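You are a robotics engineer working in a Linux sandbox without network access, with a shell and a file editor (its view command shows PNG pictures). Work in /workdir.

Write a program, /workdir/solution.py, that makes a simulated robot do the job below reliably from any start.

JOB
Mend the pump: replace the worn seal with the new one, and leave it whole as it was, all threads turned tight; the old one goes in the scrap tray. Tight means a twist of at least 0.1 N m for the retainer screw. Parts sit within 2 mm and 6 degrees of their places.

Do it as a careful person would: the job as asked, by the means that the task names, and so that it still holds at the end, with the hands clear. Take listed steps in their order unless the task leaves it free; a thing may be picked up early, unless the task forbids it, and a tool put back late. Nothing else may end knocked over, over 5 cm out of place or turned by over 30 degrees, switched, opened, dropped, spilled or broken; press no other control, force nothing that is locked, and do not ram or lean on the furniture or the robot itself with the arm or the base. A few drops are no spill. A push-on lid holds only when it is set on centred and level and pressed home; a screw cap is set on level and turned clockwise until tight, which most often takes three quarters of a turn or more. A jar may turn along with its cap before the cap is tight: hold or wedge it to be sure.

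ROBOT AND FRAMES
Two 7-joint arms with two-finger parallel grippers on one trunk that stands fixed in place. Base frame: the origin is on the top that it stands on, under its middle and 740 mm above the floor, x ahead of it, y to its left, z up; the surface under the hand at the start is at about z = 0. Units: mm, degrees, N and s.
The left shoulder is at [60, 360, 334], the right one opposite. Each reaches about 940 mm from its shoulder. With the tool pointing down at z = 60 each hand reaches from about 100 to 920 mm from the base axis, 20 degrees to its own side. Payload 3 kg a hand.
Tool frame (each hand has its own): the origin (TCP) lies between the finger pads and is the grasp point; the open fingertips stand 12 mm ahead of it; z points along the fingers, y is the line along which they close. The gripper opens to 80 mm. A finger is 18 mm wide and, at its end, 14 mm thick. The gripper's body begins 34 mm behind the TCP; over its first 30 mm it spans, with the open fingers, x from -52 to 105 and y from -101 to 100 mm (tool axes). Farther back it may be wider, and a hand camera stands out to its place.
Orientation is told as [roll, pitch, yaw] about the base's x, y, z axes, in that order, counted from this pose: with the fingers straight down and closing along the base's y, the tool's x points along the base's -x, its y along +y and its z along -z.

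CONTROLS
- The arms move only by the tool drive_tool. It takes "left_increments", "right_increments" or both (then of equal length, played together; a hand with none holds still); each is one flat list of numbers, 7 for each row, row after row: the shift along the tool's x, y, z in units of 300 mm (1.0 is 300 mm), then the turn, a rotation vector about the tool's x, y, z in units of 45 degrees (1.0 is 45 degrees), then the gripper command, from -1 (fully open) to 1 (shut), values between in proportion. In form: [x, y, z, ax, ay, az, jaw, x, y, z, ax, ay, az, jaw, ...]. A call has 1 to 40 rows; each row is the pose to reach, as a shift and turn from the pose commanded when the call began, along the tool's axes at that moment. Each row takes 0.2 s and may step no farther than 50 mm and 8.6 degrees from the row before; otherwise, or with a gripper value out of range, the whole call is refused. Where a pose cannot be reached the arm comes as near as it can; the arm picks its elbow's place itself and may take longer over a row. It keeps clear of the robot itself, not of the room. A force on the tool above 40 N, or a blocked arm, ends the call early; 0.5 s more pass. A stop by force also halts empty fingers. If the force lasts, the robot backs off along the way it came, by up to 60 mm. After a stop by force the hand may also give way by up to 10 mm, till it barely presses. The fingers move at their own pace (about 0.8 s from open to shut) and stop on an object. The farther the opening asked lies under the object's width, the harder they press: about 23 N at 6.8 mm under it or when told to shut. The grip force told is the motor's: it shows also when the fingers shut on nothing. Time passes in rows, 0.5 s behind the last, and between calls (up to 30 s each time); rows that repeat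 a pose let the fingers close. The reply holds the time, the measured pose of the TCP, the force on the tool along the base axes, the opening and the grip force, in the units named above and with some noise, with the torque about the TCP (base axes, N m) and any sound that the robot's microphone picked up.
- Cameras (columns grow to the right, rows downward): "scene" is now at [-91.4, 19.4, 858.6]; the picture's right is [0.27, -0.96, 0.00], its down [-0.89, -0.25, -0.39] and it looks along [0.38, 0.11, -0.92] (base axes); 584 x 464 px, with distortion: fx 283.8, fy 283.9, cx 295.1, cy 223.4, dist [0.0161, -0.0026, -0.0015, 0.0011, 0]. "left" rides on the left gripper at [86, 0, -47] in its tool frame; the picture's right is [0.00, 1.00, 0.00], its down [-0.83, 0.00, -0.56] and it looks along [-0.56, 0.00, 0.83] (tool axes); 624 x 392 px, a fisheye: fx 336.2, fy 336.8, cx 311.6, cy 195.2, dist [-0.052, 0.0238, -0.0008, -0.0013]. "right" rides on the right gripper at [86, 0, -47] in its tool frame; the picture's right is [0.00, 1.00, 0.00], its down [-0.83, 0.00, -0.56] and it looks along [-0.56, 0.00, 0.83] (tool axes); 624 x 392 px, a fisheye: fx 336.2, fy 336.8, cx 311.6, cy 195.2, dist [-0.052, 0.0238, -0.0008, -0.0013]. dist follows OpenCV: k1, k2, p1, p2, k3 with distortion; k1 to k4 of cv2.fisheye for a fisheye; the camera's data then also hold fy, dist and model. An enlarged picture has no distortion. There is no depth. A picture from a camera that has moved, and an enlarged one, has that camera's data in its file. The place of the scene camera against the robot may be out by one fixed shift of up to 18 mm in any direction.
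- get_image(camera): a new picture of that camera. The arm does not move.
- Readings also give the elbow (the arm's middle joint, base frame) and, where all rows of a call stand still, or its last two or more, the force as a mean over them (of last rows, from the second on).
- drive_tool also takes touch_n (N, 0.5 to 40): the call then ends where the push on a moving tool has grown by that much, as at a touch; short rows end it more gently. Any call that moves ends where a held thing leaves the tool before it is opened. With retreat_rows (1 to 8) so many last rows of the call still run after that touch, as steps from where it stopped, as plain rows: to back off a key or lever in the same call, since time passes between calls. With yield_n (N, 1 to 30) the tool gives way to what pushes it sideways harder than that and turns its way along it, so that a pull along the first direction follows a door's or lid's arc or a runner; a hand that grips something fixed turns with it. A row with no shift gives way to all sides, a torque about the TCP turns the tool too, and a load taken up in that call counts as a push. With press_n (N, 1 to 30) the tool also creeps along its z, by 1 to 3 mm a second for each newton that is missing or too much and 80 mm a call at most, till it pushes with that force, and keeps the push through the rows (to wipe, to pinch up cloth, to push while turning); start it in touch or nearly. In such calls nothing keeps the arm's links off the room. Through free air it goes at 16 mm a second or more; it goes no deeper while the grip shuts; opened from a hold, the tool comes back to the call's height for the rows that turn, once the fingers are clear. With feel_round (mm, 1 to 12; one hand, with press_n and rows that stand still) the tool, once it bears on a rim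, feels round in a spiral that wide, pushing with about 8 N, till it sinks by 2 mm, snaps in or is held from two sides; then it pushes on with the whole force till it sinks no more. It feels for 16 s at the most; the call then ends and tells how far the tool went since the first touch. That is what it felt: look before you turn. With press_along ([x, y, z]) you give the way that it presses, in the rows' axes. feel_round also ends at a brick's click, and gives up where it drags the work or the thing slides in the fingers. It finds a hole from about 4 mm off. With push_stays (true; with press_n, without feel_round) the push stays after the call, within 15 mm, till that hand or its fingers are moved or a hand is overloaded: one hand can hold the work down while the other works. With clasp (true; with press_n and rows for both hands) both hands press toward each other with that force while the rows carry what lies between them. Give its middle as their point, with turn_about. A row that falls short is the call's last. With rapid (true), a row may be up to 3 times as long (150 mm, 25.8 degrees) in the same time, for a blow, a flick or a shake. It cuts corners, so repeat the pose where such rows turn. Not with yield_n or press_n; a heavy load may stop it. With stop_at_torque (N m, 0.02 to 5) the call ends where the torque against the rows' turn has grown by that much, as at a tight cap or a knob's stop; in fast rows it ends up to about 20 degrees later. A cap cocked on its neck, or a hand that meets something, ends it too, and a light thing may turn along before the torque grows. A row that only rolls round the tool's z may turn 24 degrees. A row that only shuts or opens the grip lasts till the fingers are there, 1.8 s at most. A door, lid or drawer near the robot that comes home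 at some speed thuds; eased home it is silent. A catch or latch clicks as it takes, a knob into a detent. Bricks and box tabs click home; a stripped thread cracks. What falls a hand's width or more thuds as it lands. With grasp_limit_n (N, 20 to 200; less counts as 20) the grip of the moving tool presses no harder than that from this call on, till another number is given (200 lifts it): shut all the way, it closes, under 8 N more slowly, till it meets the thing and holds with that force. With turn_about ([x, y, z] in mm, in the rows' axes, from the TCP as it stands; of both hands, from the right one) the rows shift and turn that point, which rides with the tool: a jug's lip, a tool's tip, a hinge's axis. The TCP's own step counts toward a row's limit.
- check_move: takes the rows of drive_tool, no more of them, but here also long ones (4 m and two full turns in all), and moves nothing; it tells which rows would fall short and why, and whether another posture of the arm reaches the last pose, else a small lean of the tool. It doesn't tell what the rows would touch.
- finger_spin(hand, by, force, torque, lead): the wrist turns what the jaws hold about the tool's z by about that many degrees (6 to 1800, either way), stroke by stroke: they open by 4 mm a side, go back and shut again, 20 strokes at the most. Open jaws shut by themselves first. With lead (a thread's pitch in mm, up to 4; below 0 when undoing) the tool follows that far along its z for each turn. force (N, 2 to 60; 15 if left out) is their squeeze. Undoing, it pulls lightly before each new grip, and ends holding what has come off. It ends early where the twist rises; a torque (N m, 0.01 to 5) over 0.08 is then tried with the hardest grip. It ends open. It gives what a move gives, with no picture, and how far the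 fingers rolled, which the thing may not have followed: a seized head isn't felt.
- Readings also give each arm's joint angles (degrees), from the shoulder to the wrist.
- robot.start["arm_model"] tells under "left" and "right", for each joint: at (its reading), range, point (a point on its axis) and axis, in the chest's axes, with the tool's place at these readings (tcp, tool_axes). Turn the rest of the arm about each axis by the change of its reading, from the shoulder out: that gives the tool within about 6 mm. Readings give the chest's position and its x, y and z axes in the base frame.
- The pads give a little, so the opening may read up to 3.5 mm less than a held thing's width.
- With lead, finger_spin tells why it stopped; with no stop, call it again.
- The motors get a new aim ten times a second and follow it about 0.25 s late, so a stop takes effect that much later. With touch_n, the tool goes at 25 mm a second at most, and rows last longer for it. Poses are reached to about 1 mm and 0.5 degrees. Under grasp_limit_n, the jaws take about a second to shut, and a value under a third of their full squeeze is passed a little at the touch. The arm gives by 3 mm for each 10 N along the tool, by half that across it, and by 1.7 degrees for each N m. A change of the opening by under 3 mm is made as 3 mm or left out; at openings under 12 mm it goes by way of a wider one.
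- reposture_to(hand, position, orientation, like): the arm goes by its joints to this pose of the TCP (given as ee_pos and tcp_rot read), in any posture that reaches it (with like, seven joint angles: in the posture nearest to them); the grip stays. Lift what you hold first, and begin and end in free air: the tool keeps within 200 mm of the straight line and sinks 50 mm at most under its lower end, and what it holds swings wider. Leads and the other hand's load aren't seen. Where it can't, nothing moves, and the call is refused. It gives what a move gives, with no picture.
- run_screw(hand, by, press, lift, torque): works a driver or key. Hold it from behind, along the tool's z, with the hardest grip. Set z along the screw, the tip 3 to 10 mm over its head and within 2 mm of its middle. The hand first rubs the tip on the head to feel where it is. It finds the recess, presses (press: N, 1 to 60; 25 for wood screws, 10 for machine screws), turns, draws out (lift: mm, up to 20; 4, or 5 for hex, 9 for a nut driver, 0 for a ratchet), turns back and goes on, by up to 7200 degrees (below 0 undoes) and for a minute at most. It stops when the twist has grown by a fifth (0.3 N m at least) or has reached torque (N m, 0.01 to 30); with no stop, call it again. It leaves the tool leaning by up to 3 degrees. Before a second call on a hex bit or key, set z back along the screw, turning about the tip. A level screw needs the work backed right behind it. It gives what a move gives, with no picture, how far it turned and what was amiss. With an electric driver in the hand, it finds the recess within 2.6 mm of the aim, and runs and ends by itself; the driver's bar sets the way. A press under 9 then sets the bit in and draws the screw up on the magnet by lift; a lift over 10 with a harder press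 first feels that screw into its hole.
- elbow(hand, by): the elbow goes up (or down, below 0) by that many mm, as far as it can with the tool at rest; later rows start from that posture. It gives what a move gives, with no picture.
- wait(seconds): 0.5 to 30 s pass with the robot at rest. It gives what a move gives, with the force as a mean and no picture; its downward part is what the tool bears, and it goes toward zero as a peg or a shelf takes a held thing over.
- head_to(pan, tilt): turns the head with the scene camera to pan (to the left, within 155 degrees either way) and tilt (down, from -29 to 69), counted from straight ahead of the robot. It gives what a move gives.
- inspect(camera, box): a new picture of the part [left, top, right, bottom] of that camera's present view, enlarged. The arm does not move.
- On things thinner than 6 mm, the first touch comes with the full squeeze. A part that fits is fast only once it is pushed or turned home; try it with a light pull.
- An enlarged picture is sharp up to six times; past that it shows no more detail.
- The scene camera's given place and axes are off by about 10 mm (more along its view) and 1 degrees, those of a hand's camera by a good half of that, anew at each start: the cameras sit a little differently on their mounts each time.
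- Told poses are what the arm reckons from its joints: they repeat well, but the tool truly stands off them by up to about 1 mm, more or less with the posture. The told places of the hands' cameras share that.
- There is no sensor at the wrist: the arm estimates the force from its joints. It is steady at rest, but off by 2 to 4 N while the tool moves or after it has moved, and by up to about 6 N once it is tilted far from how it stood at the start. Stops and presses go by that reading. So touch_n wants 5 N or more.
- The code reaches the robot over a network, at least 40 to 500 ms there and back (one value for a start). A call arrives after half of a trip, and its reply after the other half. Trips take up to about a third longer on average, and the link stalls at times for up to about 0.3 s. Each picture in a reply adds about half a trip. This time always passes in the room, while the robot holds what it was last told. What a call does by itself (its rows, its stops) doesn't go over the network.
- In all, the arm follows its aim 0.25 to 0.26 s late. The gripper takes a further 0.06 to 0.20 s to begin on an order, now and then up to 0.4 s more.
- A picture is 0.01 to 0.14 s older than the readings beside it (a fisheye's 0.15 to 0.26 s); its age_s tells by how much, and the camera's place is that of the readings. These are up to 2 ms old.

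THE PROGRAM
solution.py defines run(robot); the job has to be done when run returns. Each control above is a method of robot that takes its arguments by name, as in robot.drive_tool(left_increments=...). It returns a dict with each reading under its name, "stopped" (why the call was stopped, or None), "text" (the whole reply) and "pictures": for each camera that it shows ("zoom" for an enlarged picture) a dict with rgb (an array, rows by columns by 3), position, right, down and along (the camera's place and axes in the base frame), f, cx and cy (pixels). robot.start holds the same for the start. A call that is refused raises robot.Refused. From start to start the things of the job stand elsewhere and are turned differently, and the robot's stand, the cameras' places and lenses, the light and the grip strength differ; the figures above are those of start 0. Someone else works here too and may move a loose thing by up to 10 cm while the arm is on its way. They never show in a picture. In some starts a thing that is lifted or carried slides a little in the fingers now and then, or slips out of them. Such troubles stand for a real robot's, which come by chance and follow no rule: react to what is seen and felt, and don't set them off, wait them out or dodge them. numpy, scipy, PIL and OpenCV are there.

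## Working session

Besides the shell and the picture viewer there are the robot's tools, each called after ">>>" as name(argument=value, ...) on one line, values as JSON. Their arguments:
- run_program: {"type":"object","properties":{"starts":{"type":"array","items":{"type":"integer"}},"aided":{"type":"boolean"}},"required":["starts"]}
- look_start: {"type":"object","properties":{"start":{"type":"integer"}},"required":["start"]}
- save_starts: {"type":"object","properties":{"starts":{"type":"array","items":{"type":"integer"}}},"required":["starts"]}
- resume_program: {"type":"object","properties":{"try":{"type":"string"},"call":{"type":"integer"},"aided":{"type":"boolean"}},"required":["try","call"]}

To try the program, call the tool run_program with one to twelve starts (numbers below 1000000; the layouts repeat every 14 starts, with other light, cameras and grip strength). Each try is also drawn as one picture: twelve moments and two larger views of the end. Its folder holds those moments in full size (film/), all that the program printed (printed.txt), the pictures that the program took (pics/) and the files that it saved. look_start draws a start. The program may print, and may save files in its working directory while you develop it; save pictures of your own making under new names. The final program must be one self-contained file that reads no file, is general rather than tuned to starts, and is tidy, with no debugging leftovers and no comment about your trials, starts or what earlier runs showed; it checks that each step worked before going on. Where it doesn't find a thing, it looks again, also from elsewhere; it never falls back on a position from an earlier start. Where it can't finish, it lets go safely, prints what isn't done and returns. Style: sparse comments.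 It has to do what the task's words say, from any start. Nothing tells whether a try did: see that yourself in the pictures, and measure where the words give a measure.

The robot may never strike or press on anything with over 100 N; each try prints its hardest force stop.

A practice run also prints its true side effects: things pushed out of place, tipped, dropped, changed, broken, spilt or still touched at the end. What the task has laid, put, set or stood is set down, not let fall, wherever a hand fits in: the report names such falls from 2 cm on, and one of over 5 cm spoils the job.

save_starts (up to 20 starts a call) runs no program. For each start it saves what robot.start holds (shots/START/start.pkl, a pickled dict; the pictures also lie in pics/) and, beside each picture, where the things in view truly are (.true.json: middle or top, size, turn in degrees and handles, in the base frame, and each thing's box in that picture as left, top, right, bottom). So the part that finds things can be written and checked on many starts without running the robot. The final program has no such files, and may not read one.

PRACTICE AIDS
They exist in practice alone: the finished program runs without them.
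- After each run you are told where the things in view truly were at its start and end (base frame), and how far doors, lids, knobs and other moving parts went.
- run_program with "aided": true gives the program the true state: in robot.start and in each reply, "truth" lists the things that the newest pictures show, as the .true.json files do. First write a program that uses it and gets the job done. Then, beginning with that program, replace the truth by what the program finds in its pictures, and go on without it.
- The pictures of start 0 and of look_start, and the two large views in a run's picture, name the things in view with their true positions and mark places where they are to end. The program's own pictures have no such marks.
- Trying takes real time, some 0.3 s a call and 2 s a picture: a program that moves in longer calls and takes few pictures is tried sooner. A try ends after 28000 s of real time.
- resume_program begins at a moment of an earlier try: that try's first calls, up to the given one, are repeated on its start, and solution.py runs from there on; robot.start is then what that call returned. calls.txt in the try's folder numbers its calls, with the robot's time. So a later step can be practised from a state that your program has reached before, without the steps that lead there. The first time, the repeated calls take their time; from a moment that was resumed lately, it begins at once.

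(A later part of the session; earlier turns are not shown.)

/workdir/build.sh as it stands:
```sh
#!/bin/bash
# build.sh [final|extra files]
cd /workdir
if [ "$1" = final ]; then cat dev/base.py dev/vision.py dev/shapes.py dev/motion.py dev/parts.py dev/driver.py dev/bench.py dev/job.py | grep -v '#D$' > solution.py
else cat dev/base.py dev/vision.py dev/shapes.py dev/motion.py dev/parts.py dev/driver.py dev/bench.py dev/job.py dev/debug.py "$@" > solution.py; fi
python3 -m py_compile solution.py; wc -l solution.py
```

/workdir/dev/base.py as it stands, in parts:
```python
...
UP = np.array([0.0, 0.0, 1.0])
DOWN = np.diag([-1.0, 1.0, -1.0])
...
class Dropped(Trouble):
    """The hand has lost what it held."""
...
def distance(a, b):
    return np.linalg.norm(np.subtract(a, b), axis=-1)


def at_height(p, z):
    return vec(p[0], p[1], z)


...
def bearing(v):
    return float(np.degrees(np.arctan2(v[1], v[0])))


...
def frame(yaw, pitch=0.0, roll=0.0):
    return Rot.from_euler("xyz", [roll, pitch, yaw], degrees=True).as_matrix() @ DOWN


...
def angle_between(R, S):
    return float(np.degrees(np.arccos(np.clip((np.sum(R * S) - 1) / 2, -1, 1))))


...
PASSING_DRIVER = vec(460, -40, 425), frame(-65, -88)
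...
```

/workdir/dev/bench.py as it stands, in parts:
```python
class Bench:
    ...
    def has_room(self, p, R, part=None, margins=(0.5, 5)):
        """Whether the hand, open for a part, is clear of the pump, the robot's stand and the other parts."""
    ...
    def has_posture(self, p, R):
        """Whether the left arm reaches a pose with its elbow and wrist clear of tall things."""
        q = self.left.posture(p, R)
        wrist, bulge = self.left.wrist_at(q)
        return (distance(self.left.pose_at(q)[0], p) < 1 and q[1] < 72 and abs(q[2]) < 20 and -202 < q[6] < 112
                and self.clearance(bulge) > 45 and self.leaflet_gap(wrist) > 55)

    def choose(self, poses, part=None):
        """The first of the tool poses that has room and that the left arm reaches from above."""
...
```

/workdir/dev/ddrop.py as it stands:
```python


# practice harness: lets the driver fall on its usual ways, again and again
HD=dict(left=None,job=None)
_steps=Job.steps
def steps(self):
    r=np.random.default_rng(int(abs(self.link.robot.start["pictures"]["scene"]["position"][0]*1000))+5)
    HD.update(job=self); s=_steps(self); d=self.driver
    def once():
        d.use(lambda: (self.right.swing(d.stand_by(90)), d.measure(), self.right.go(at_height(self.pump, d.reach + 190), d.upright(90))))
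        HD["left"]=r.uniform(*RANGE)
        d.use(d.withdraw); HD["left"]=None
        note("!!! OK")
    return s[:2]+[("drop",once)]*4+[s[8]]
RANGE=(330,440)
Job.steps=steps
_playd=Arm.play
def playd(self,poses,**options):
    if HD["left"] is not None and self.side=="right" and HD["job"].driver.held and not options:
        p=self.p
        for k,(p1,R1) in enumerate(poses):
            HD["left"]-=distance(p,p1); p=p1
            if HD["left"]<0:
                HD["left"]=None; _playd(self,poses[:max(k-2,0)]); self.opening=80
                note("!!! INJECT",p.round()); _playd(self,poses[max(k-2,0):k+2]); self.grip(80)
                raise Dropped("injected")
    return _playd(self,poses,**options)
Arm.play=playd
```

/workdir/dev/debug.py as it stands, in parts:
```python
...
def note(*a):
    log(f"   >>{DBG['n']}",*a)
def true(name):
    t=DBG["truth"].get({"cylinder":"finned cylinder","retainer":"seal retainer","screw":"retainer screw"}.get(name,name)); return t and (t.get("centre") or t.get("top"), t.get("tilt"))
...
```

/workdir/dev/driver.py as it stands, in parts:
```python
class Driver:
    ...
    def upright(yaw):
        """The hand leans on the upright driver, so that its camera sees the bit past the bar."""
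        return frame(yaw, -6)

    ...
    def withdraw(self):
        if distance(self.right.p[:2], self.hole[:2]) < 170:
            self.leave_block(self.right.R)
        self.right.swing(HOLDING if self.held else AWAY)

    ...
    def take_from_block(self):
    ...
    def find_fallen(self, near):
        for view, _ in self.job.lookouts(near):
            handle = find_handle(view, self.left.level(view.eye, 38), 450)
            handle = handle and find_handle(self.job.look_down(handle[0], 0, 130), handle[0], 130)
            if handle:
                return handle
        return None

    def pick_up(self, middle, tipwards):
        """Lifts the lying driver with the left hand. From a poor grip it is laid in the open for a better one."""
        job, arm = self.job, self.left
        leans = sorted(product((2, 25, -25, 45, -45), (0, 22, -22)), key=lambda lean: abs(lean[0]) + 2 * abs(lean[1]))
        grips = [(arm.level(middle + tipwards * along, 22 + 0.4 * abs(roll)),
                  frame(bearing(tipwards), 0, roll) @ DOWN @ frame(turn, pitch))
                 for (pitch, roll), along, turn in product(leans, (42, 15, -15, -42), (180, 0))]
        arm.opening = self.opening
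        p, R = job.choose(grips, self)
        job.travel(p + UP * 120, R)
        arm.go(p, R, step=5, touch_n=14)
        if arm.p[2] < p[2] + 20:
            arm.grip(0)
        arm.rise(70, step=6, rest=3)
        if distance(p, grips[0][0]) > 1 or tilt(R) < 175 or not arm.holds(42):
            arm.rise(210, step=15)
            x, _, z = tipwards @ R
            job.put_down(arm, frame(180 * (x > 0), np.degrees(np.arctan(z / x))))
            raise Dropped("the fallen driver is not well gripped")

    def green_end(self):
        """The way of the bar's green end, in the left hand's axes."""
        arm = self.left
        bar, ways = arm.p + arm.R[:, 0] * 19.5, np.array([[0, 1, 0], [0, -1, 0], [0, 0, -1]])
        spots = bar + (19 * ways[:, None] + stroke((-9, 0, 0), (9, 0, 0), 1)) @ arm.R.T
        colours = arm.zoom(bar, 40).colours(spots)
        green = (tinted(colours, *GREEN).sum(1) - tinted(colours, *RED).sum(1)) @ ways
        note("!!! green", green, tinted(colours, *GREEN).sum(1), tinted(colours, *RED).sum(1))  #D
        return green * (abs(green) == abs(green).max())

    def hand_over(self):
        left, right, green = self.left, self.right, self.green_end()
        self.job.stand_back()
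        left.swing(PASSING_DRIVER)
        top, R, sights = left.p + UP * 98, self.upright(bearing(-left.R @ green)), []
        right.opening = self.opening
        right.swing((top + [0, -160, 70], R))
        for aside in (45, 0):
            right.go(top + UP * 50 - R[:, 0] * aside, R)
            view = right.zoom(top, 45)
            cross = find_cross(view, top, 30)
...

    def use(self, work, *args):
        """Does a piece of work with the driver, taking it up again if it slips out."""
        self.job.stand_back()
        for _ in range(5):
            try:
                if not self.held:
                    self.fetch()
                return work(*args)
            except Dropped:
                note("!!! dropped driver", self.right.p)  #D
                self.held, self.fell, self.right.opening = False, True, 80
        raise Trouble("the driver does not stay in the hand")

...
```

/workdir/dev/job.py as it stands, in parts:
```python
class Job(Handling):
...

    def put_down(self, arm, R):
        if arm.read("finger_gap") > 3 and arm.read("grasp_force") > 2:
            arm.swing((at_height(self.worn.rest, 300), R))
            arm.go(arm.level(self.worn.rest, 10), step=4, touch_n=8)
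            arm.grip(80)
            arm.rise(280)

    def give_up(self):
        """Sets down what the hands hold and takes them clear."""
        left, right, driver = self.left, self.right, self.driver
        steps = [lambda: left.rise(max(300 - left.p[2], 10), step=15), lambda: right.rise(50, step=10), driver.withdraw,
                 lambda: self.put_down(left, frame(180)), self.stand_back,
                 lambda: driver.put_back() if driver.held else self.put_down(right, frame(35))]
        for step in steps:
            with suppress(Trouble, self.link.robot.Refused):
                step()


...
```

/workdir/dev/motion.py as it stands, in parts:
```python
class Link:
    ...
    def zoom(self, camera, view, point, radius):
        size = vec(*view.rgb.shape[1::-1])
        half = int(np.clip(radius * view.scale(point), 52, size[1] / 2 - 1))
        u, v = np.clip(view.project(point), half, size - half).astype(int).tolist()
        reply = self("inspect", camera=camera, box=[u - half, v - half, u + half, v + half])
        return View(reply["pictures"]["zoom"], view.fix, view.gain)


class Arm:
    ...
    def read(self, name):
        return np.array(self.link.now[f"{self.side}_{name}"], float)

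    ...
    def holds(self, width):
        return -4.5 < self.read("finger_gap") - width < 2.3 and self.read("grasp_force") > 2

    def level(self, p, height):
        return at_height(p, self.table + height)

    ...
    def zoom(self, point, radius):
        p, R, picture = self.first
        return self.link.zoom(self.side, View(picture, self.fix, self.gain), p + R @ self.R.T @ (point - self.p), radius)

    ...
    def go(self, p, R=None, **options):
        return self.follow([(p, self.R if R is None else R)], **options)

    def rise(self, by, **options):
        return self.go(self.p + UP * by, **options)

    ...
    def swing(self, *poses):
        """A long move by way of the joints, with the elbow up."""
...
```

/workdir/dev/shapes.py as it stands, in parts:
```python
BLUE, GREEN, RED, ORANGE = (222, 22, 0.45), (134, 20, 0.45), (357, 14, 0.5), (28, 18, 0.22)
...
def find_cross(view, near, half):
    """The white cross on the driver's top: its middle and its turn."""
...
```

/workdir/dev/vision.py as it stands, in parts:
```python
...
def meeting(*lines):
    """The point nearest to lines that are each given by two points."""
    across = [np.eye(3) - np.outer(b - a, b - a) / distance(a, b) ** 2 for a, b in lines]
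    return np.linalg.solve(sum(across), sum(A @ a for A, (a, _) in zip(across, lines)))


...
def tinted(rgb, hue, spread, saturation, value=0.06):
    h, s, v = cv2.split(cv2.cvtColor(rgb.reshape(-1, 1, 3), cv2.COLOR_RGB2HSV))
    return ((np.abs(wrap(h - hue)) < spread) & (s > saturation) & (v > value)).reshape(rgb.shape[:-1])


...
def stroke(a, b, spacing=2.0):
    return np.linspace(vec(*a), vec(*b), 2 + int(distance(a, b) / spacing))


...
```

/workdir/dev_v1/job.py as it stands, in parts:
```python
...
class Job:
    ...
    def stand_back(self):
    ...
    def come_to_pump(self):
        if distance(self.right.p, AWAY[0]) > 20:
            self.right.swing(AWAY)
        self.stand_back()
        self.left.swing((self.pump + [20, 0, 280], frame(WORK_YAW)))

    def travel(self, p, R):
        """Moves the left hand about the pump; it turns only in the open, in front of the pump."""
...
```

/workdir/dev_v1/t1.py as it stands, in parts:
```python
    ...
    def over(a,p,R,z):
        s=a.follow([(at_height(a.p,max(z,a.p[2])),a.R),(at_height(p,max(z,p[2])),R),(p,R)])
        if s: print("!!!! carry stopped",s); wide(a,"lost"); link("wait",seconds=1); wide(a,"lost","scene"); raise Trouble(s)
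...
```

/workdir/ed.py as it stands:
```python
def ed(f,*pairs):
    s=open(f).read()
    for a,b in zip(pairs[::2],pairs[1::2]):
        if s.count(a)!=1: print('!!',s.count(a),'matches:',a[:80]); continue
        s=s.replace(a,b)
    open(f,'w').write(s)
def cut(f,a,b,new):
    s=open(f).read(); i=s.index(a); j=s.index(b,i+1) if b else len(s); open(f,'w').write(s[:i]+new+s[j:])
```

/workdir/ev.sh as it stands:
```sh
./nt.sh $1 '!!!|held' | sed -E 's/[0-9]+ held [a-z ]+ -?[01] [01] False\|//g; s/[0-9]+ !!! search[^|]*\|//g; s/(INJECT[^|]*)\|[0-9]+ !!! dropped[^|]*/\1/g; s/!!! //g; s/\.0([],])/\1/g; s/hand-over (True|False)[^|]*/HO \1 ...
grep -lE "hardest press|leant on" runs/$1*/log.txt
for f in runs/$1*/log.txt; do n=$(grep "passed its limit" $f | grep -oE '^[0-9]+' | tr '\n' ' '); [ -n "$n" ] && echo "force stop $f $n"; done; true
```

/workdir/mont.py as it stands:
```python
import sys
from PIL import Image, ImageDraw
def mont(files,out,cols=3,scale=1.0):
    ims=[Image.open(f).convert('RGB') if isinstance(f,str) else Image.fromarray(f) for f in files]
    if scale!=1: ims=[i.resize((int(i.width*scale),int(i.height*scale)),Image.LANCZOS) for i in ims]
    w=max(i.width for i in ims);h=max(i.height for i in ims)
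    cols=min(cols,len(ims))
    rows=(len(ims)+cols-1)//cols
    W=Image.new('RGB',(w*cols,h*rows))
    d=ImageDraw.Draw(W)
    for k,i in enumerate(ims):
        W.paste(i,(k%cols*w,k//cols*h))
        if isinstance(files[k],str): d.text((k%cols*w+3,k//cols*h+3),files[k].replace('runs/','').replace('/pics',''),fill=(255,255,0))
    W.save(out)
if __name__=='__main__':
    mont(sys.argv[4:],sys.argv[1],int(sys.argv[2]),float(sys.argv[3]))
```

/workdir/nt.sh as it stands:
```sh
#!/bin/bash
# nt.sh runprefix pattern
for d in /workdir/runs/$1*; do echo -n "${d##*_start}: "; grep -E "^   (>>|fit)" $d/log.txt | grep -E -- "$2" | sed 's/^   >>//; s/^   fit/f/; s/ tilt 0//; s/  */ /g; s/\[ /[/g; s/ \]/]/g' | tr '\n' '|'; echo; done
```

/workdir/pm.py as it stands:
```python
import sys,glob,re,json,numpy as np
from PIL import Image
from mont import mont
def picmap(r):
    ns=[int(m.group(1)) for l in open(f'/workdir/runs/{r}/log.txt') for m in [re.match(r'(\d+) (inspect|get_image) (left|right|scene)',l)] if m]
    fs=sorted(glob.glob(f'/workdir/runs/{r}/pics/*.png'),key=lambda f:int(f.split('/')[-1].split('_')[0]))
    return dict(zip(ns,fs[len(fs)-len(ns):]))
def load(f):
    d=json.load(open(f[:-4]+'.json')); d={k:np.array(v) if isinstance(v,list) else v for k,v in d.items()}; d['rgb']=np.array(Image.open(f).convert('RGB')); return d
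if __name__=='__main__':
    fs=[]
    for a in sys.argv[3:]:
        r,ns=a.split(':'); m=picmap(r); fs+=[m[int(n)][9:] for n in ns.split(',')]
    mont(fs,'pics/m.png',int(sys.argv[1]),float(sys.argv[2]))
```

```bash
cd /workdir && python3 - <<E
from pm import *
for r in ('042_start140','042_start147','042_start146','042_start151','042_start152'):
    print(r,[n for n in picmap(r) if n>80])
E
python3 pm.py 3 0.55 042_start140:119,144 042_start146:370 042_start151:155,180 2>&1 | tail -1
```

```text
042_start140 [91, 94, 116, 119, 142, 145, 167, 170]
042_start147 [92, 95, 103, 111, 113, 126, 140, 144, 149, 152, 176, 179, 201, 204, 226, 229]
042_start146 [102, 108, 114, 117, 120, 121, 128, 144, 154, 156, 157, 161, 170, 184, 187, 195, 202, 204, 214, 226, 230, 236, 245, 253, 255, 268, 279, 283, 288, 313, 316, 324, 332, 334, 344, 355, 359, 364, 372, 379, 381]
042_start151 [92, 96, 101, 126, 129, 148, 151, 171, 174]
042_start152 [92, 95, 104, 112, 114, 126, 140, 145, 169, 172, 178, 188, 191, 197, 206, 208]
KeyError: 144
```

```bash
cd /workdir && python3 pm.py 4 0.5 042_start140:94,119 042_start147:152,179 042_start146:364 042_start151:151,174 042_start152:191 2>&1 | tail -1
```

```text
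(no output)
```

View /workdir/pics/m.png

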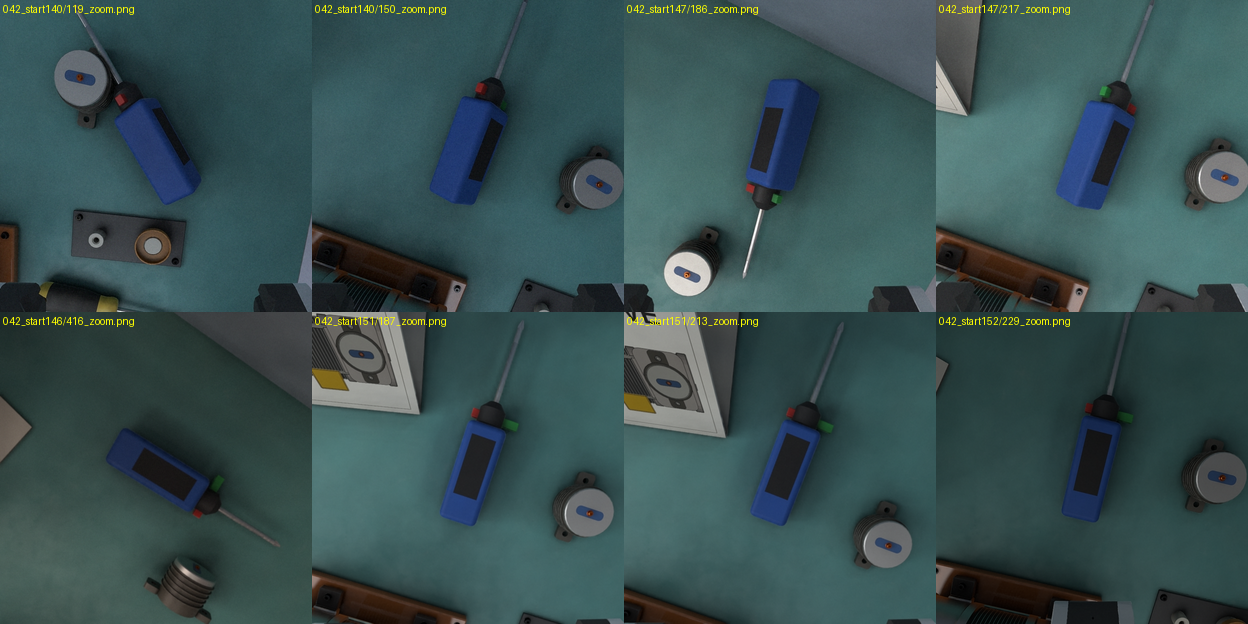

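```bash
cd /workdir && python3 lg.py 042_start146 364-373 electric | cut -c1-170; echo; python3 lg.py 042_start151 151-162 electric | cut -c1-170; echo; python3 lg.py 042_start152 172-198 electric | cut -c1-170; ./nt.sh 042 wall
```

```text
364 ins
 >>364 refused [562. -53. 23.] [0. 2. 91.]
365 l 864.6 [319.8,-80.9,230.6] [-0.1,25.2,-164.5] F [-0.1,1.9,-0.1] g 61.9 0.0
366 l 867.5 [320,-80.8,229.6] [-0.3,2.2,-109] F [0.6,1,0.1] g 61.9 0.0
367 check_move every row is in reach
368 l 870.8 [562.3,-53.3,143.2] [-0.1,1.8,-89] F [0.1,0.3,0.5] g 61.9 0.0
369 l 876.9 [561.5,-53.9,22.4] [-0.1,1.8,-89] F [0,0.3,0.5] g 61.9 0.0 {touch_n: 14}
370 l 878.9 [561.6,-54.1,22.6] [-0.1,1.8,-89.5] F [0.6,0.7,0.5] g 42.0 24.9 {grasp_limit_n: 200}
 T: electric cross ([561,-23,21],-118,90)
371 l 882.8 [561.6,-53.6,92] [-0.1,1.7,-89.5] F [0.4,-0.7,-3.4] g 42.0 25.3
 T: electric cross ([561,-23,91],91,90)
372 ins
 T: electric cross ([561,-23,91],89,90)
 >>372 !!! green [0 0 0] [0 0 0] [0 0 0]
373 l 886.6 [319.3,-42,300] [0,2.1,-106.5] F [0.4,-0.8,-4] g 42.0 24.6
 T: electric cross ([328,-13,299],-125,90)

151 ins
152 check_move every row is in reach
153 l 376.8 [414.6,-89.7,144.4] [0,2.3,179.9] F [0,-0.4,0.1] g 61.9 0.0
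154 l 383.0 [413.2,-89.7,24.1] [0.2,1.9,179.9] F [0.2,-0.6,0.5] g 61.9 0.0 {touch_n: 14}
155 l 385.1 [413,-89.6,24.2] [0.2,1.9,179.9] F [-1.1,-0.1,1.1] g 41.9 41.4 {grasp_limit_n: 200}
 T: electric cross ([442,-90,21],-174,90)
156 l 389.0 [413.1,-89.7,93.8] [0.1,1.7,179.9] F [-0.7,0.4,-3.7] g 41.9 40.8
 T: electric cross ([442,-90,90],-170,90)
157 l 393.1 [412.2,-88.6,304.4] [0.2,1.7,179.9] F [-0.1,0.4,-4] g 41.9 41.4
 T: electric cross ([441,-89,301],-169,90)
158 l 394.5 [444.1,-89.5,299.6] [0,2,179.9] F [-0.8,0.4,-3.7] g 41.9 40.5
 T: electric cross ([473,-90,296],36,90)
159 l 403.6 [444.5,-89.7,140.4] [0,2,179.9] F [-0.6,-0.1,-3.6] g 41.9 41.2 {touch_n: 8}
 T: electric cross ([473,-90,137],5,90)
160 l 410.6 [444.4,-89.8,24.3] [0,2,179.8] F [0.9,0.3,-3.5] g 41.9 40.8 {touch_n: 8} STOP31 touch
 T: electric cross ([473,-90,21],60,90)
161 l 412.2 [445.2,-89.7,24.4] [0,2,179.9] F [0.9,0.2,-1.1] g 79.9 0.1 {grasp_limit_n: 200}
 T: electric cross ([473,-90,21],177,90)
162 l 415.0 [443.8,-88.9,304] [0,2,179.9] F [0.9,-0.5,-0.7] g 79.9 0.1
 >>162 !!! dropped driver [419.7 -560.1 420.2]

172 ins
173 check_move every row is in reach
174 l 350.7 [388.5,-84.7,142.5] [-0.3,2.2,-178.8] F [2.7,-1.4,1.3] g 62.0 0.0
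175 l 356.5 [388.4,-86.1,22.1] [0.1,1.9,-178.9] F [0.3,0.9,1] g 62.0 0.1 {touch_n: 14}
176 l 358.3 [388.4,-86,22.1] [0.1,1.9,-178.9] F [0.8,0.8,1.3] g 41.8 39.9 {grasp_limit_n: 200}
 T: electric cross ([358,-88,21],-136,90)
177 l 362.0 [387.9,-85.3,92.5] [0.1,2.1,-178.9] F [0.7,-0.8,-5.5] g 41.8 39.9
 T: electric cross ([357,-87,91],-3,90)
178 ins
 >>178 !!! green [0 32 0] [17 0 0] [0 15 0]
179 l 363.9 [352.7,-87.1,230.2] [0,2.1,177.4] F [0.3,-2,-1.9] g 0.0 31.0 STOP5 the held thing left the tool [heard: thud]
 T: electric cross ([369,-87,21],177,90)
 >>179 !!! dropped driver [419.8 -560.5 419.8]
180 r 365.0 [419.7,-560.6,419.9] [0.2,0,35.3] F [0.5,3.2,-0.4] g 79.9 0.1
181 l 366.7 [270.8,-89.5,299.8] [-0.2,2.1,169.3] F [0.7,-0.3,-1.3] g 0.0 31.1
182 l 372.4 [442.4,182.7,461.5] [-0.4,-0.1,-24.8] F [0.1,-0.7,-1.6] g 0.0 31.0
183 l 377.5 [262.1,-50.9,326] [0,-0.1,175.4] F [2.2,1.8,2] g 0.0 31.3
184 l 379.9 [161.9,-89.4,279.2] [-0.1,0.1,120] F [2,0.1,0.9] g 0.0 30.7
185 l 381.8 [270.8,-129.4,229.6] [-0.2,0,130.6] F [-0.2,0.2,1.3] g 0.0 30.9
186 l 384.7 [271.1,-129.9,230.5] [-0.2,24.9,-175.2] F [-1.2,0.4,0.2] g 0.0 30.8
187 l 386.5 [230,-148.6,349.6] [0.2,24.9,-179.9] F [-1.2,1.1,-0.8] g 0.0 31.3
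188 get
189 check_move every row is in reach
190 l 388.9 [303.7,-101,240.1] [-0.1,25,-166.6] F [-1,-0.7,1.6] g 0.0 30.5
191 ins
192 check_move every row is in reach
193 l 391.3 [398.9,-85.3,142.7] [0.1,2.2,-179.8] F [-0.1,0.1,0.1] g 62.0 0.0
194 l 397.2 [398.5,-85.6,21.9] [0,2.2,179.7] F [1.7,-1,0.7] g 62.0 0.2 {touch_n: 14}
195 l 398.9 [398.4,-85.8,22] [0,2.2,179.6] F [0.4,-0.1,0.1] g 42.0 40.5 {grasp_limit_n: 200}
 T: electric cross ([369,-87,21],-168,90)
196 l 402.6 [398.7,-85.8,92] [0.1,2,179.6] F [0.7,0.3,-3.7] g 41.8 38.6
 T: electric cross ([370,-86,71],27,90)
197 ins
 T: electric cross ([370,-86,70],28,90)
 >>197 !!! green [0 0 0] [0 0 0] [0 0 0]
198 l 405.3 [271.2,-90.4,300.3] [-0.2,2,167.5] F [0.9,-0.7,-4.8] g 41.8 39.0
 T: electric cross ([243,-85,279],42,90)
140: 30 wall 713.2 [182.21 25. 0.19 0.19] 740|
142: 32 wall 716.1 [180.49 25. 0.18 0.19] 522|
146: 30 wall 713.2 [178.28 25. 0.18 0.15] 857|
147: 31 wall 712.2 [180.49 25. 0.18 0.22] 1038|
151: 30 wall 710.5 [180.14 25. 0.18 0.22] 1036|
152: 32 wall 666.3 [181.28 25. 0.19 0.15] 816|
```

```bash
cd /workdir && python3 - <<'E'
from ed import *
cut('dev/driver.py','    def pick_up(','    def use(','''    def pick_up(self, middle, tipwards):
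        """Lifts the lying driver with the left hand; tells whether the grip is good for handing it over."""
        job, arm = self.job, self.left

        def grip(pitch=2, roll=0, along=42, turn=180):
            return (arm.level(middle + tipwards * along, 22 + 0.35 * abs(roll)),
                    frame(bearing(tipwards), 0, roll) @ DOWN @ frame(turn, pitch))

        leans = sorted(product((2, 25, -25, 45, -45), (0, 22, -22)), key=lambda lean: abs(lean[0]) + 2 * abs(lean[1]))
        grips = [grip(*lean, along, turn) for lean, along, turn in product(leans, (42, 15, -15, -42), (180, 0))]
        arm.opening = self.opening
        p, R = job.choose(grips, self)
        job.travel(p + UP * 120, R)
        arm.go(p, R, step=5, touch_n=14)
        good = distance(arm.p, grip()[0]) < 5 and angle_between(R, grip()[1]) < 5
        if arm.p[2] < p[2] + 20:
            arm.grip(0)
        # Propped on its bar, the driver lies on an edge.
        for rolled in (grip(roll=25), grip(roll=-25)):
            if good and not arm.holds(42) and job.has_room(*rolled, self) and job.has_posture(*rolled):
                arm.grip(self.opening + 6)
                arm.go(*rolled, step=5, touch_n=14)
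                arm.grip(0)
        arm.rise(70, step=6, rest=3)
        return good and arm.holds(42)

    def green_end(self):
        """The way of the bar's green end, in the left hand's axes."""
        arm = self.left
        bar, ways = arm.p + arm.R[:, 0] * 19.5, np.array([[0, 1, 0], [0, -1, 0], [0, 0, -1]])
        spots = bar + (19 * ways[:, None] + stroke((-9, 0, 0), (9, 0, 0), 1)) @ arm.R.T
        colours = arm.zoom(bar, 40).colours(spots)
        green = (tinted(colours, *GREEN).sum(1) - tinted(colours, *RED).sum(1)) @ ways
        note("!!! green", green, tinted(colours, *GREEN).sum(1), tinted(colours, *RED).sum(1))  #D
        return green * (abs(green) == abs(green).max())

    def hand_over(self):
        left, right, green = self.left, self.right, self.green_end()
        if not green.any():
            return False
        self.job.stand_back()
        left.swing(PASSING_DRIVER)
        top, R, sights = left.p + UP * 98, self.upright(bearing(-left.R @ green)), []
        right.opening = self.opening
        right.swing((top + [0, -160, 70], R))
        for aside in (45, 0):
            right.go(top + UP * 50 - R[:, 0] * aside, R)
            view = right.zoom(top, 45)
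            cross = find_cross(view, top, 30)
            sights += [(view.eye, cross[0])] if cross else []
        note("!!! hand-over", top.round(1), len(sights) == 2 and meeting(*sights).round(1), true("electric cross screwdriver"))  #D
        if left.holds(42) and len(sights) == 2 and self.grip(meeting(*sights), R):
            left.grip(80)
            left.go(left.p - left.R[:, 2] * 110, step=15)
        right.go(right.p - [0, 100, 0])
        self.job.stand_back()
        return self.held

    def fetch(self):
        job, arm, handle = self.job, self.left, None
        if self.fell:
            lost = self.right.p if arm.p[2] > 300 else arm.p
            self.withdraw()
            job.come_to_pump()
            handle = self.find_fallen(lost)
        if not handle:
            return self.take_from_block()
        middle, tipwards = handle
        good = self.pick_up(middle, tipwards)
        along, (x, _, z) = (arm.p - middle) @ tipwards, tipwards @ arm.R
        if not (good and self.hand_over()):
            self.withdraw()
            arm.rise(max(300 - arm.p[2], 10), step=15)
            job.put_down(arm, job.pump + [165 + along, -10, 0], frame(180 * (x > 0), np.degrees(np.arctan(z / x))))
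            raise Dropped("the driver is laid in the open for a better grip")

''')
ed('dev/job.py','''    def put_down(self, arm, R):
        if arm.read("finger_gap") > 3 and arm.read("grasp_force") > 2:
            arm.swing((at_height(self.worn.rest, 300), R))
            arm.go(arm.level(self.worn.rest, 10), step=4, touch_n=8)''','''    def put_down(self, arm, spot, R):
        if arm.read("finger_gap") > 3 and arm.read("grasp_force") > 2:
            arm.swing((at_height(spot, 300), R))
            arm.go(arm.level(spot, 10), step=4, touch_n=8)''',
'self.put_down(left, frame(180))','self.put_down(left, self.worn.rest, frame(180))','self.put_down(right, frame(35))','self.put_down(right, self.worn.rest, frame(35))')
E
python3 lg.py 042_start152 204-215 electric | cut -c1-190; ./build.sh dev/ddrop.py
```

```text
204 repos r 423.4 [463.9,-199.1,592.3] [-0.4,-5.9,-0.6] F [0.7,1,0.7] g 61.8 0.0
 T: electric cross ([471,-60,455],-66,0)
205 r 425.4 [505.8,-39.8,578.9] [0,-6.1,0.2] F [-0.1,0.2,0.4] g 61.8 0.0
206 ins
 T: electric cross ([470,-60,455],-66,0)
207 r 427.1 [461.8,-39.6,572.9] [0.1,-6.2,0.2] F [0.8,0.3,0.6] g 61.8 0.1
208 ins
 >>208 !!! hand-over [461.7 -39.9 523. ] [470.6 -60.6 521.9] ([470,-60,455],0)
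209 r 428.6 [470.4,-61.1,539.9] [0.1,-6.1,-0.3] F [0.6,1.3,0.1] g 61.8 0.0
210 r 431.4 [471,-60.2,494.4] [-0.1,-5.8,0.1] F [-0.8,1.6,0.1] g 61.8 0.0 {touch_n: 15}
211 r 432.9 [471,-59.9,494.4] [-0.1,-5.8,0.1] F [-0.7,1.7,0.1] g 52.6 40.2 {grasp_limit_n: 200}
212 r 433.9 [471.1,-59.9,494.3] [-0.1,-5.8,0.1] F [-0.7,1.2,0.1] g 62.7 0.0 {grasp_limit_n: 200}
 T: electric cross ([471,-60,455],-66,0)
213 r 436.0 [470.3,-60.9,566.2] [-0.1,-5.8,0.1] F [0.8,1,-1.2] g 62.7 0.0
 T: electric cross ([470,-60,455],-66,0)
<run_path>.Trouble: the driver cannot be handed over
214 l 437.0 [461.9,-39.9,435] [-3.6,-88.5,-61.4] F [1.2,1.9,-3.4] g 41.8 39.7
 T: electric cross ([471,-60,465],-66,0)
215 r 438.9 [470.1,-61.2,616.6] [-0.1,-5.8,0.1] F [0.6,1.7,-0.7] g 62.7 0.0
1736 solution.py
```

>>> run_program(starts=[140,147,151,146,152,143], aided=true)

```text
start 140: the program ran to its end; ended at 721 s after 345 calls; force stops 0; side effects: rs block power was dropped, not set down; picture: runs/043_start140/film.png
truly, at the start (base frame, mm): new seal middle [250.0, -260.0, 20.0], turned -90.0 degrees; finned cylinder middle [190.0, -40.0, 134.0], turned -90.0 degrees; scrap tray top [250.0, 600.0, 4.0], turned -180.0 degrees; cup seal leaflet middle [483.0, 404.0, 133.0], turned -93.0 degrees; electric cross screwdriver middle [211.0, 390.0, 159.0], turned -90.0 degrees
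truly, at the end (base frame, mm): new seal middle [250.0, -260.0, 20.0], turned -90.0 degrees; seal retainer middle [190.0, -40.0, 139.0], turned -90.0 degrees; finned cylinder middle [426.0, -173.0, 24.0], turned -89.0 degrees; retainer screw middle [190.0, -40.0, 137.0], turned -90.0 degrees; worn seal middle [190.0, -40.0, 134.0], turned -90.0 degrees; scrap tray top [250.0, 600.0, 4.0], turned -180.0 degrees
truly, parts that move: way bar (green end pushed in: it drives in; red: o slides from -5 (shut) to 5 (open) mm: -5 at the start, -5 to -5 on the way, -5 at the end; electric cross screwdriver shaft turns from 0 (shut) to 360 (open) degrees: -0 at the start, -0 to 64.7 on the way, 64.7 at the end
The pump is mended.

start 147: the program ran to its end; ended at 796 s after 375 calls; force stops 0; side effects: rs block power was dropped, not set down; picture: runs/043_start147/film.png
truly, at the start (base frame, mm): new seal middle [250.0, -260.0, 20.0], turned -90.0 degrees; finned cylinder middle [190.0, -40.0, 134.0], turned -90.0 degrees; scrap tray top [250.0, 600.0, 4.0], turned -180.0 degrees; cup seal leaflet middle [454.0, 336.0, 133.0], turned -80.0 degrees; electric cross screwdriver middle [211.0, 390.0, 159.0], turned -90.0 degrees; tool block middle [210.0, 390.0, 35.0], turned -90.0 degrees
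truly, at the end (base frame, mm): new seal middle [250.0, -260.0, 20.0], turned -90.0 degrees; seal retainer middle [190.0, -40.0, 139.0], turned -90.0 degrees; finned cylinder middle [475.0, -223.0, 29.0], turned 22.0 degrees; retainer screw middle [190.0, -40.0, 137.0], turned -90.0 degrees; worn seal middle [190.0, -40.0, 134.0], turned -90.0 degrees; scrap tray top [250.0, 600.0, 4.0], turned -180.0 degrees
truly, parts that move: way bar (green end pushed in: it drives in; red: o slides from -5 (shut) to 5 (open) mm: -5 at the start, -5 to 5 on the way, -5 at the end; electric cross screwdriver shaft turns from 0 (shut) to 360 (open) degrees: -0 at the start, -0.1 to 23.8 on the way, 23.8 at the end
The pump is mended.

start 151: the program ran to its end; ended at 782 s after 324 calls; force stops 0; side effects: rs block power was dropped, not set down; picture: runs/043_start151/film.png
truly, at the start (base frame, mm): new seal middle [250.0, -310.0, 20.0], turned -90.0 degrees; finned cylinder middle [190.0, -90.0, 134.0], turned -90.0 degrees; scrap tray top [250.0, 550.0, 4.0], turned -180.0 degrees; cup seal leaflet middle [522.0, 214.0, 133.0], turned -77.0 degrees; electric cross screwdriver middle [211.0, 340.0, 159.0], turned -90.0 degrees; way bar (green end pushed in: it drives in; red: o middle [216.0, 340.0, 108.0], slid to -5.0 (shut -5.0, open 5.0); electric cross screwdriver shaft middle [210.0, 340.0, 55.0], turned to -0.0 degrees (shut 0.0, open 360.0); tool block middle [210.0, 340.0, 35.0], turned -90.0 degrees
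truly, at the end (base frame, mm): new seal middle [249.0, -310.0, 20.0], turned -99.0 degrees; seal retainer middle [190.0, -90.0, 139.0], turned -90.0 degrees; finned cylinder middle [431.0, -220.0, 24.0], turned -90.0 degrees; retainer screw middle [190.0, -90.0, 137.0], turned -90.0 degrees; worn seal middle [190.0, -90.0, 134.0], turned -90.0 degrees; scrap tray top [250.0, 550.0, 4.0], turned -180.0 degrees; cup seal leaflet middle [481.0, 215.0, 133.0], turned -87.0 degrees
truly, parts that move: way bar (green end pushed in: it drives in; red: o slides from -5 (shut) to 5 (open) mm: -5 at the start, -5 to 5 on the way, 5 at the end; electric cross screwdriver shaft turns from 0 (shut) to 360 (open) degrees: -0 at the start, -0.1 to -0 on the way, -0.1 at the end
Stopped: the place is out of reach. Not done: drop, put the driver back.

start 146: the program ran to its end; ended at 661 s after 290 calls; force stops 0; side effects: rs block power was dropped, not set down; picture: runs/043_start146/film.png
truly, at the start (base frame, mm): new seal middle [250.0, -260.0, 20.0], turned -90.0 degrees; finned cylinder middle [190.0, -40.0, 134.0], turned -90.0 degrees; scrap tray top [250.0, 600.0, 4.0], turned -180.0 degrees; cup seal leaflet middle [478.0, 365.0, 133.0], turned -103.0 degrees; electric cross screwdriver middle [211.0, 390.0, 159.0], turned -90.0 degrees; way bar (green end pushed in: it drives in; red: o middle [216.0, 390.0, 108.0], slid to -5.0 (shut -5.0, open 5.0); tool block middle [210.0, 390.0, 35.0], turned -90.0 degrees
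truly, at the end (base frame, mm): new seal middle [250.0, -260.0, 20.0], turned -90.0 degrees; seal retainer middle [190.0, -40.0, 139.0], turned -90.0 degrees; finned cylinder middle [430.0, -170.0, 24.0], turned -90.0 degrees; retainer screw middle [190.0, -40.0, 137.0], turned -90.0 degrees; worn seal middle [190.0, -40.0, 134.0], turned -90.0 degrees; scrap tray top [250.0, 600.0, 4.0], turned -180.0 degrees; cup seal leaflet middle [478.0, 365.0, 133.0], turned -103.0 degrees
truly, parts that move: way bar (green end pushed in: it drives in; red: o slides from -5 (shut) to 5 (open) mm: -5 at the start, -5 to 5 on the way, 5 at the end; electric cross screwdriver shaft turns from 0 (shut) to 360 (open) degrees: -0 at the start, -0 to -0 on the way, 0 at the end
Stopped: the driver is out of reach. Not done: drop, drop, put the driver back.

start 152: the program ran to its end; ended at 295 s after 152 calls; force stops 0; side effects: rs block power was dropped, not set down; picture: runs/043_start152/film.png
truly, at the start (base frame, mm): new seal middle [200.0, -310.0, 20.0], turned -90.0 degrees; finned cylinder middle [140.0, -90.0, 134.0], turned -90.0 degrees; scrap tray top [200.0, 550.0, 4.0], turned -180.0 degrees; cup seal leaflet middle [404.0, 323.0, 133.0], turned -104.0 degrees; electric cross screwdriver middle [199.0, 333.0, 159.0], turned -101.0 degrees
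truly, at the end (base frame, mm): new seal middle [200.0, -310.0, 20.0], turned -90.0 degrees; seal retainer middle [140.0, -90.0, 139.0], turned -90.0 degrees; finned cylinder middle [381.0, -219.0, 24.0], turned -90.0 degrees; retainer screw middle [140.0, -90.0, 137.0], turned -90.0 degrees; worn seal middle [140.0, -90.0, 134.0], turned -90.0 degrees; scrap tray top [200.0, 550.0, 4.0], turned -180.0 degrees; cup seal leaflet middle [404.0, 324.0, 133.0], turned -104.0 degrees
truly, parts that move: way bar (green end pushed in: it drives in; red: o slides from -5 (shut) to 5 (open) mm: -5 at the start, -5 to -5 on the way, -5 at the end; electric cross screwdriver shaft turns from 0 (shut) to 360 (open) degrees: -0 at the start, -0 to -0 on the way, -0 at the end
Stopped: the driver is out of reach. Not done: drop, drop, drop, put the driver back.

start 143: the program ran to its end; ended at 744 s after 351 calls; force stops 0; side effects: rs block power was dropped, not set down; picture: runs/043_start143/film.png
truly, at the start (base frame, mm): new seal middle [250.0, -260.0, 20.0], turned -90.0 degrees; finned cylinder middle [190.0, -40.0, 134.0], turned -90.0 degrees; scrap tray top [250.0, 600.0, 4.0], turned -180.0 degrees; cup seal leaflet middle [492.0, 430.0, 133.0], turned -96.0 degrees
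truly, at the end (base frame, mm): new seal middle [250.0, -260.0, 20.0], turned -90.0 degrees; seal retainer middle [190.0, -40.0, 139.0], turned -90.0 degrees; finned cylinder middle [425.0, -175.0, 24.0], turned -86.0 degrees; retainer screw middle [190.0, -40.0, 137.0], turned -90.0 degrees; worn seal middle [190.0, -40.0, 134.0], turned -90.0 degrees; scrap tray top [250.0, 600.0, 4.0], turned -180.0 degrees
truly, parts that move: way bar (green end pushed in: it drives in; red: o slides from -5 (shut) to 5 (open) mm: -5 at the start, -5 to 5 on the way, -5 at the end; electric cross screwdriver shaft turns from 0 (shut) to 360 (open) degrees: -0 at the start, -0 to 159.4 on the way, 159.4 at the end
The pump is mended.
```

```bash
cd /workdir && ./ev.sh 043 | sed -E 's/[0-9]+ green[^|]*\|//g; s/hand-over[^|]*/HO/g'; python3 lg.py 043_start151 200-330 electric,leaflet | grep -E "T:.*leaf|STOP|refused|!!!" | cut -c1-200 | head -40; for s in 146 152; do grep "T:.*electric" runs/043_start$s/log.txt | tail -1 | cut -c1-150; done
```

```text
140: 78 INJECT [530. -222. 385.]|115 dropped driver [420.1 -560. 419.8]|142 HO|151 OK|156 INJECT [529. -222. 386.]|184 dropped driver [419.9 -559.8 420.1]|212 HO|222 OK|227 INJECT [529. -222. 386.]|259 HO|267 OK|272 INJECT [529. -222. 386.]|311 HO|322 OK|
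143: 79 INJECT [506. -192. 388.]|121 HO|130 OK|135 INJECT [529. -222. 385.]|167 HO|177 OK|183 INJECT [550. -254. 382.]|223 HO|231 OK|236 INJECT [506. -192. 388.]|280 HO|290 dropped driver [421.4 -561.5 420.9]|320 HO|329 OK|
146: 80 INJECT [529. -222. 385.]|112 dropped driver [419.3 -560. 419.6]|144 HO|155 OK|161 dropped driver [421.9 -115.3 395.5]|199 HO|210 OK|215 INJECT [550. -254. 382.]|253 HO|263 dropped driver [559.1 -270.2 381.6]|
147: 81 INJECT [530. -222. 385.]|111 dropped driver [420.2 -560.1 419.5]|139 HO|149 OK|154 INJECT [550. -254. 382.]|195 HO|203 OK|208 INJECT [550. -254. 382.]|248 HO|258 OK|263 INJECT [529. -222. 385.]|300 dropped driver [419.5 -559.6 419.9]|327 HO|335 OK|
151: 44 dropped cylinder [429.9 -219.3 115.6]|57 found cylinder [433.3 -224.1 26.2] 0 0.78 ([434, -224, 24], 0)|102 INJECT [523. -224. 389.]|137 dropped driver [419.6 -560.2 419.5]|165 HO|173 OK|178 INJECT [560. -270. 380.]|212 dropped driver [420.3 -560.1 420.2]|240 HO|248 OK|253 INJECT [548. -255. 383.]|292 HO|303 OK|308 INJECT [523. -224. 389.]|
152: 79 INJECT [500. -199. 394.]|114 HO|126 OK|131 INJECT [500. -199. 395.]|
210 l 505.7 [398.7,-98.8,23.8] [0.3,24.7,0.2] F [1.2,-1.3,-4.5] g 41.9 40.7 {touch_n: 8} STOP32 touch
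 >>212 !!! dropped driver [420.3 -560.1 420.2]
 >>230 !!! green [0 -28 0] [0 14 0] [14 0 0]
 >>240 !!! hand-over [460.6 -40.3 523.5] [461.4 -42.5 521.1] ([462,-43,454],0)
 >>248 !!! OK
 >>253 !!! INJECT [548. -255. 383.]
 >>255 !!! dropped driver [558.9 -269. 380.4]
 >>282 !!! green [0 0 -20] [0 0 20] [0 0 0]
 >>292 !!! hand-over [459.7 -40. 524. ] [460.5 -39.7 523.2] ([461,-41,455],1)
 >>303 !!! OK
 >>308 !!! INJECT [523. -224. 389.]
 >>310 !!! dropped driver [547.6 -253.8 382.5]
 >>319 refused [360. -367. 240.] [-0. 25. -2.]
 >>319 refused [360. -367. 300.] [-0. 25. -2.]
      T: electric cross ([596.0, -369.0, 21.0], -138.0, 90)
      T: electric cross ([469.0, 90.0, 21.0], -113.0, 90)
```

```bash
cd /workdir && python3 lg.py 043_start151 1-330 leaf | grep -B1 -E "T:.*leaf" | cut -c1-200 | head -20; python3 lg.py 043_start151 308-324 electric | cut -c1-160 | head -20; python3 lg.py 043_start146 263-290 electric | grep -v "^[0-9]* l" | cut -c1-160 | head -20; python3 - <<E
from pm import *
for r in ('043_start146','043_start151','043_start152'):
    print(r,[n for n in picmap(r)][-4:])
E
```

```text
1 ins
 T: cup seal leafl ([522,214,133],-77,0)
--
131 l 288.0 [523.9,-50.5,300.1] [-0.3,45.2,-133] F [-1.1,1.1,-5.2] g 42.0 40.7
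 T: cup seal leafl ([481,214,133],-87,0)
--
210 l 505.7 [398.7,-98.8,23.8] [0.3,24.7,0.2] F [1.2,-1.3,-4.5] g 41.9 40.7 {touch_n: 8} STOP32 touch
 T: cup seal leafl ([481,215,133],-87,0)
308 r 741.8 [434,-148,399.5] [-0.3,-2,54.6] F [-1,0.8,1.6] g 41.9 40.8
 T: electric cross ([434,-148,360],145,4)
 >>308 !!! INJECT [523. -224. 389.]
309 r 744.2 [547.8,-254,383.6] [0.1,-0.2,37.2] F [-0.8,2.5,0.9] g 79.9 0.0 [heard: thud,click]
 T: electric cross ([297,-357,28],13,90)
310 r 745.3 [547.6,-253.8,382.5] [0.1,-0.2,37.2] F [0.4,-0.3,0.8] g 79.9 0.1 {grasp_limit_n: 200}
 >>310 !!! dropped driver [547.6 -253.8 382.5]
311 repos r 747.1 [547.3,-253.1,382.5] [0.1,-0.2,37.2] F [-0.2,0.3,0.2] g 79.9 0.1
312 r 751.0 [420.6,-560,419.6] [-0.1,-0.1,35] F [1.9,2.6,0.6] g 79.9 0.1
313 repos r 753.0 [420.9,-559.7,419.5] [-0.1,-0.1,34.9] F [1.2,0.7,0.5] g 79.9 0.0
314 l 758.3 [297.7,-44.2,327.1] [-0.1,0,175.6] F [0.7,0,0.7] g 79.9 0.0
315 l 761.1 [210,-88.8,280.1] [0.3,0,119.9] F [0,1.5,-0.3] g 79.9 0.0
316 l 763.2 [320.3,-129.5,230.5] [0.1,0.2,129.5] F [-0.1,0.1,-0.4] g 79.9 0.0
317 l 766.4 [319.7,-129.6,230.3] [-0.3,25,-175.5] F [-0.5,1,-0.5] g 79.9 0.1
318 l 768.5 [280,-148.7,350] [0.3,25.1,-179.6] F [0.6,0.6,-0.6] g 79.9 0.0
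319 get
 >>319 refused [360. -367. 240.] [-0. 25. -2.]
 >>319 refused [360. -367. 300.] [-0. 25. -2.]
<run_path>.Trouble: the place is out of reach
320 l 770.8 [280.2,-148.6,359.8] [0.3,25.1,-179.6] F [-0.9,0.1,-0.4] g 79.9 0.1
263 r 597.3 [559.1,-270.2,381.6] [0,0.2,35] F [0,2.6,-0.3] g 0.0 5.5 STOP7 the held thing left the tool [heard: thud]
 T: electric cross ([615,-351,58],-155,71)
 >>263 !!! dropped driver [559.1 -270.2 381.6]
264 r 601.2 [419.7,-559.7,419.2] [0,0.1,35.1] F [0.9,0.5,-0.2] g 80.1 0.1 [heard: click]
265 repos r 603.1 [420.5,-559.4,419.1] [0.1,0,35.1] F [-0.8,1.5,-0.1] g 80.1 0.0
271 get
275 get
277 repos l 630.8 [320.2,-78.9,230.2] [0.2,29.9,131.5] F [0.2,1.2,-1.1] g 79.8 0.1
 T: electric cross ([596,-369,21],-138,90)
280 get
 >>280 refused [528. -387. 240.] [0. 25. -163.]
 >>280 refused [528. -387. 300.] [0. 25. -163.]
283 check_move every row is in reach
285 ins
 >>285 refused [578. -348. 22.] [-0. 2. -48.]
 >>285 refused [578. -348. 22.] [0. 2. 132.]
 >>285 refused [596. -368. 22.] [-0. 2. -48.]
 >>285 refused [596. -368. 22.] [0. 2. 132.]
 >>285 refused [578. -348. 22.] [0. 25. -48.]
 >>285 refused [578. -348. 22.] [0. 25. 132.]
043_start146 [271, 275, 280, 285]
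043_start151 [290, 292, 305, 319]
043_start152 [114, 128, 142, 147]
```

```bash
cd /workdir && Q=1 python3 lg.py 043_start151 104-133 electric,leaf | cut -c1-170 | tail -28;  python3 pm.py 3 0.6 043_start146:285 043_start151:319 043_start152:147 2>&1 | tail -1
```

```text
113 l 247.3 [319.9,-129.5,229.6] [0.4,25,-174.9] F [-0.2,0.2,0.1] Tz 0.06 g 75.8 0.0 q [69,6,-3,129,-36,42,-82]
114 l 249.4 [279.5,-149.5,350.4] [-0.1,24.9,-179.9] F [-0.2,1.6,-0.2] Tz -0.13 g 75.8 0.0 q [71,-3,2,122,-29,56,-92]
115 get
116 l 252.3 [320.2,-129.3,229.7] [-0.2,25.1,-175.5] F [-0.3,0.9,0.3] Tz 0.11 g 75.8 0.0 q [75,6,-9,129,-35,42,-83]
117 l 255.3 [320.1,-129.4,230.2] [-0.1,30.1,130.7] F [0,0.8,-0.6] Tz 0.0 g 75.8 0.0 q [66,3,-8,142,-38,7,-135]
118 l 257.4 [210.2,-119.2,329.9] [-0.2,29.9,119.8] F [0.3,1.4,-0.5] Tz -0.12 g 75.8 0.1 q [75,-18,-3,148,-20,21,-151]
119 get
120 l 260.4 [319.4,-129.5,230] [0.1,29.9,130.5] F [0.3,1.3,-0.1] Tz 0.03 g 75.8 0.2 q [63,3,-5,142,-37,7,-136]
121 l 263.5 [320,-129.8,229.9] [0.1,25.1,-166.9] F [0.2,0.4,-0.2] Tz 0.01 g 75.8 0.1 q [70,8,-3,127,-34,47,-75]
122 check_move every row is in reach
123 l 266.6 [496.2,-53.8,300] [-0.1,25,-148.1] F [-0.5,0.2,-0.5] Tz -0.03 g 75.8 0.0 q [64,10,-15,114,-27,56,-84]
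124 ins
125 check_move every row is in reach
126 l 270.6 [524.6,-49.8,143.5] [-0.1,45,-133] F [-0.7,1.4,0.4] Tz 0.19 g 61.8 0.1 q [68,34,-18,106,-42,58,-53]
127 l 276.5 [524.6,-51.9,27.8] [0.2,44.6,-132.9] F [-2.2,-0.1,8.4] Tz 0.21 g 61.8 0.1 q [66,48,-17,101,-42,50,-47] {touch_n: 14}
 T: electric cross ([546,-28,23],-42,88)
128 l 278.5 [524.7,-51.9,27.6] [0.1,44.6,-133.1] F [-3,-0.6,9.2] Tz 0.14 g 42.0 41.0 q [66,48,-17,101,-42,50,-47] {grasp_limit_n: 200}
 T: electric cross ([546,-28,23],-43,88)
129 l 282.5 [524.9,-50.1,93.8] [-0.1,44.8,-133.2] F [-1.5,0.7,-5.7] Tz -0.1 g 42.0 41.1 q [67,39,-17,105,-42,55,-50]
 T: electric cross ([546,-27,89],-43,88)
130 r 283.9 [419.6,-560.3,419.6] [-0.2,0,35] F [-0.4,-0.8,0.3] Tz 0.12 g 79.9 0.1 q [-27,-27,-2,133,-1,74,-63]
 T: electric cross ([546,-27,89],-42,88)
131 l 288.0 [523.9,-50.5,300.1] [-0.3,45.2,-133] F [-1.1,1.1,-5.2] Tz 0.02 g 42.0 40.7 q [69,20,-18,103,-41,72,-63]
 T: electric cross ([546,-27,296],-42,88); cup seal leafl ([481,214,133],-87,0)
132 repos l 289.6 [523.8,-50.3,299.9] [-0.2,45.2,-133] F [-0.4,1.6,-5.3] Tz 0.07 g 42.0 40.7 q [52,19,1,102,-46,76,-60]
 T: electric cross ([546,-26,295],-42,88)
133 l 295.0 [396.8,-99.9,300.5] [0.1,44.8,0] F [1.7,-1.1,-4.5] Tz -0.21 g 41.9 40.3 q [44,26,-1,89,29,100,39]
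 T: electric cross ([365,-100,302],90,77)
```

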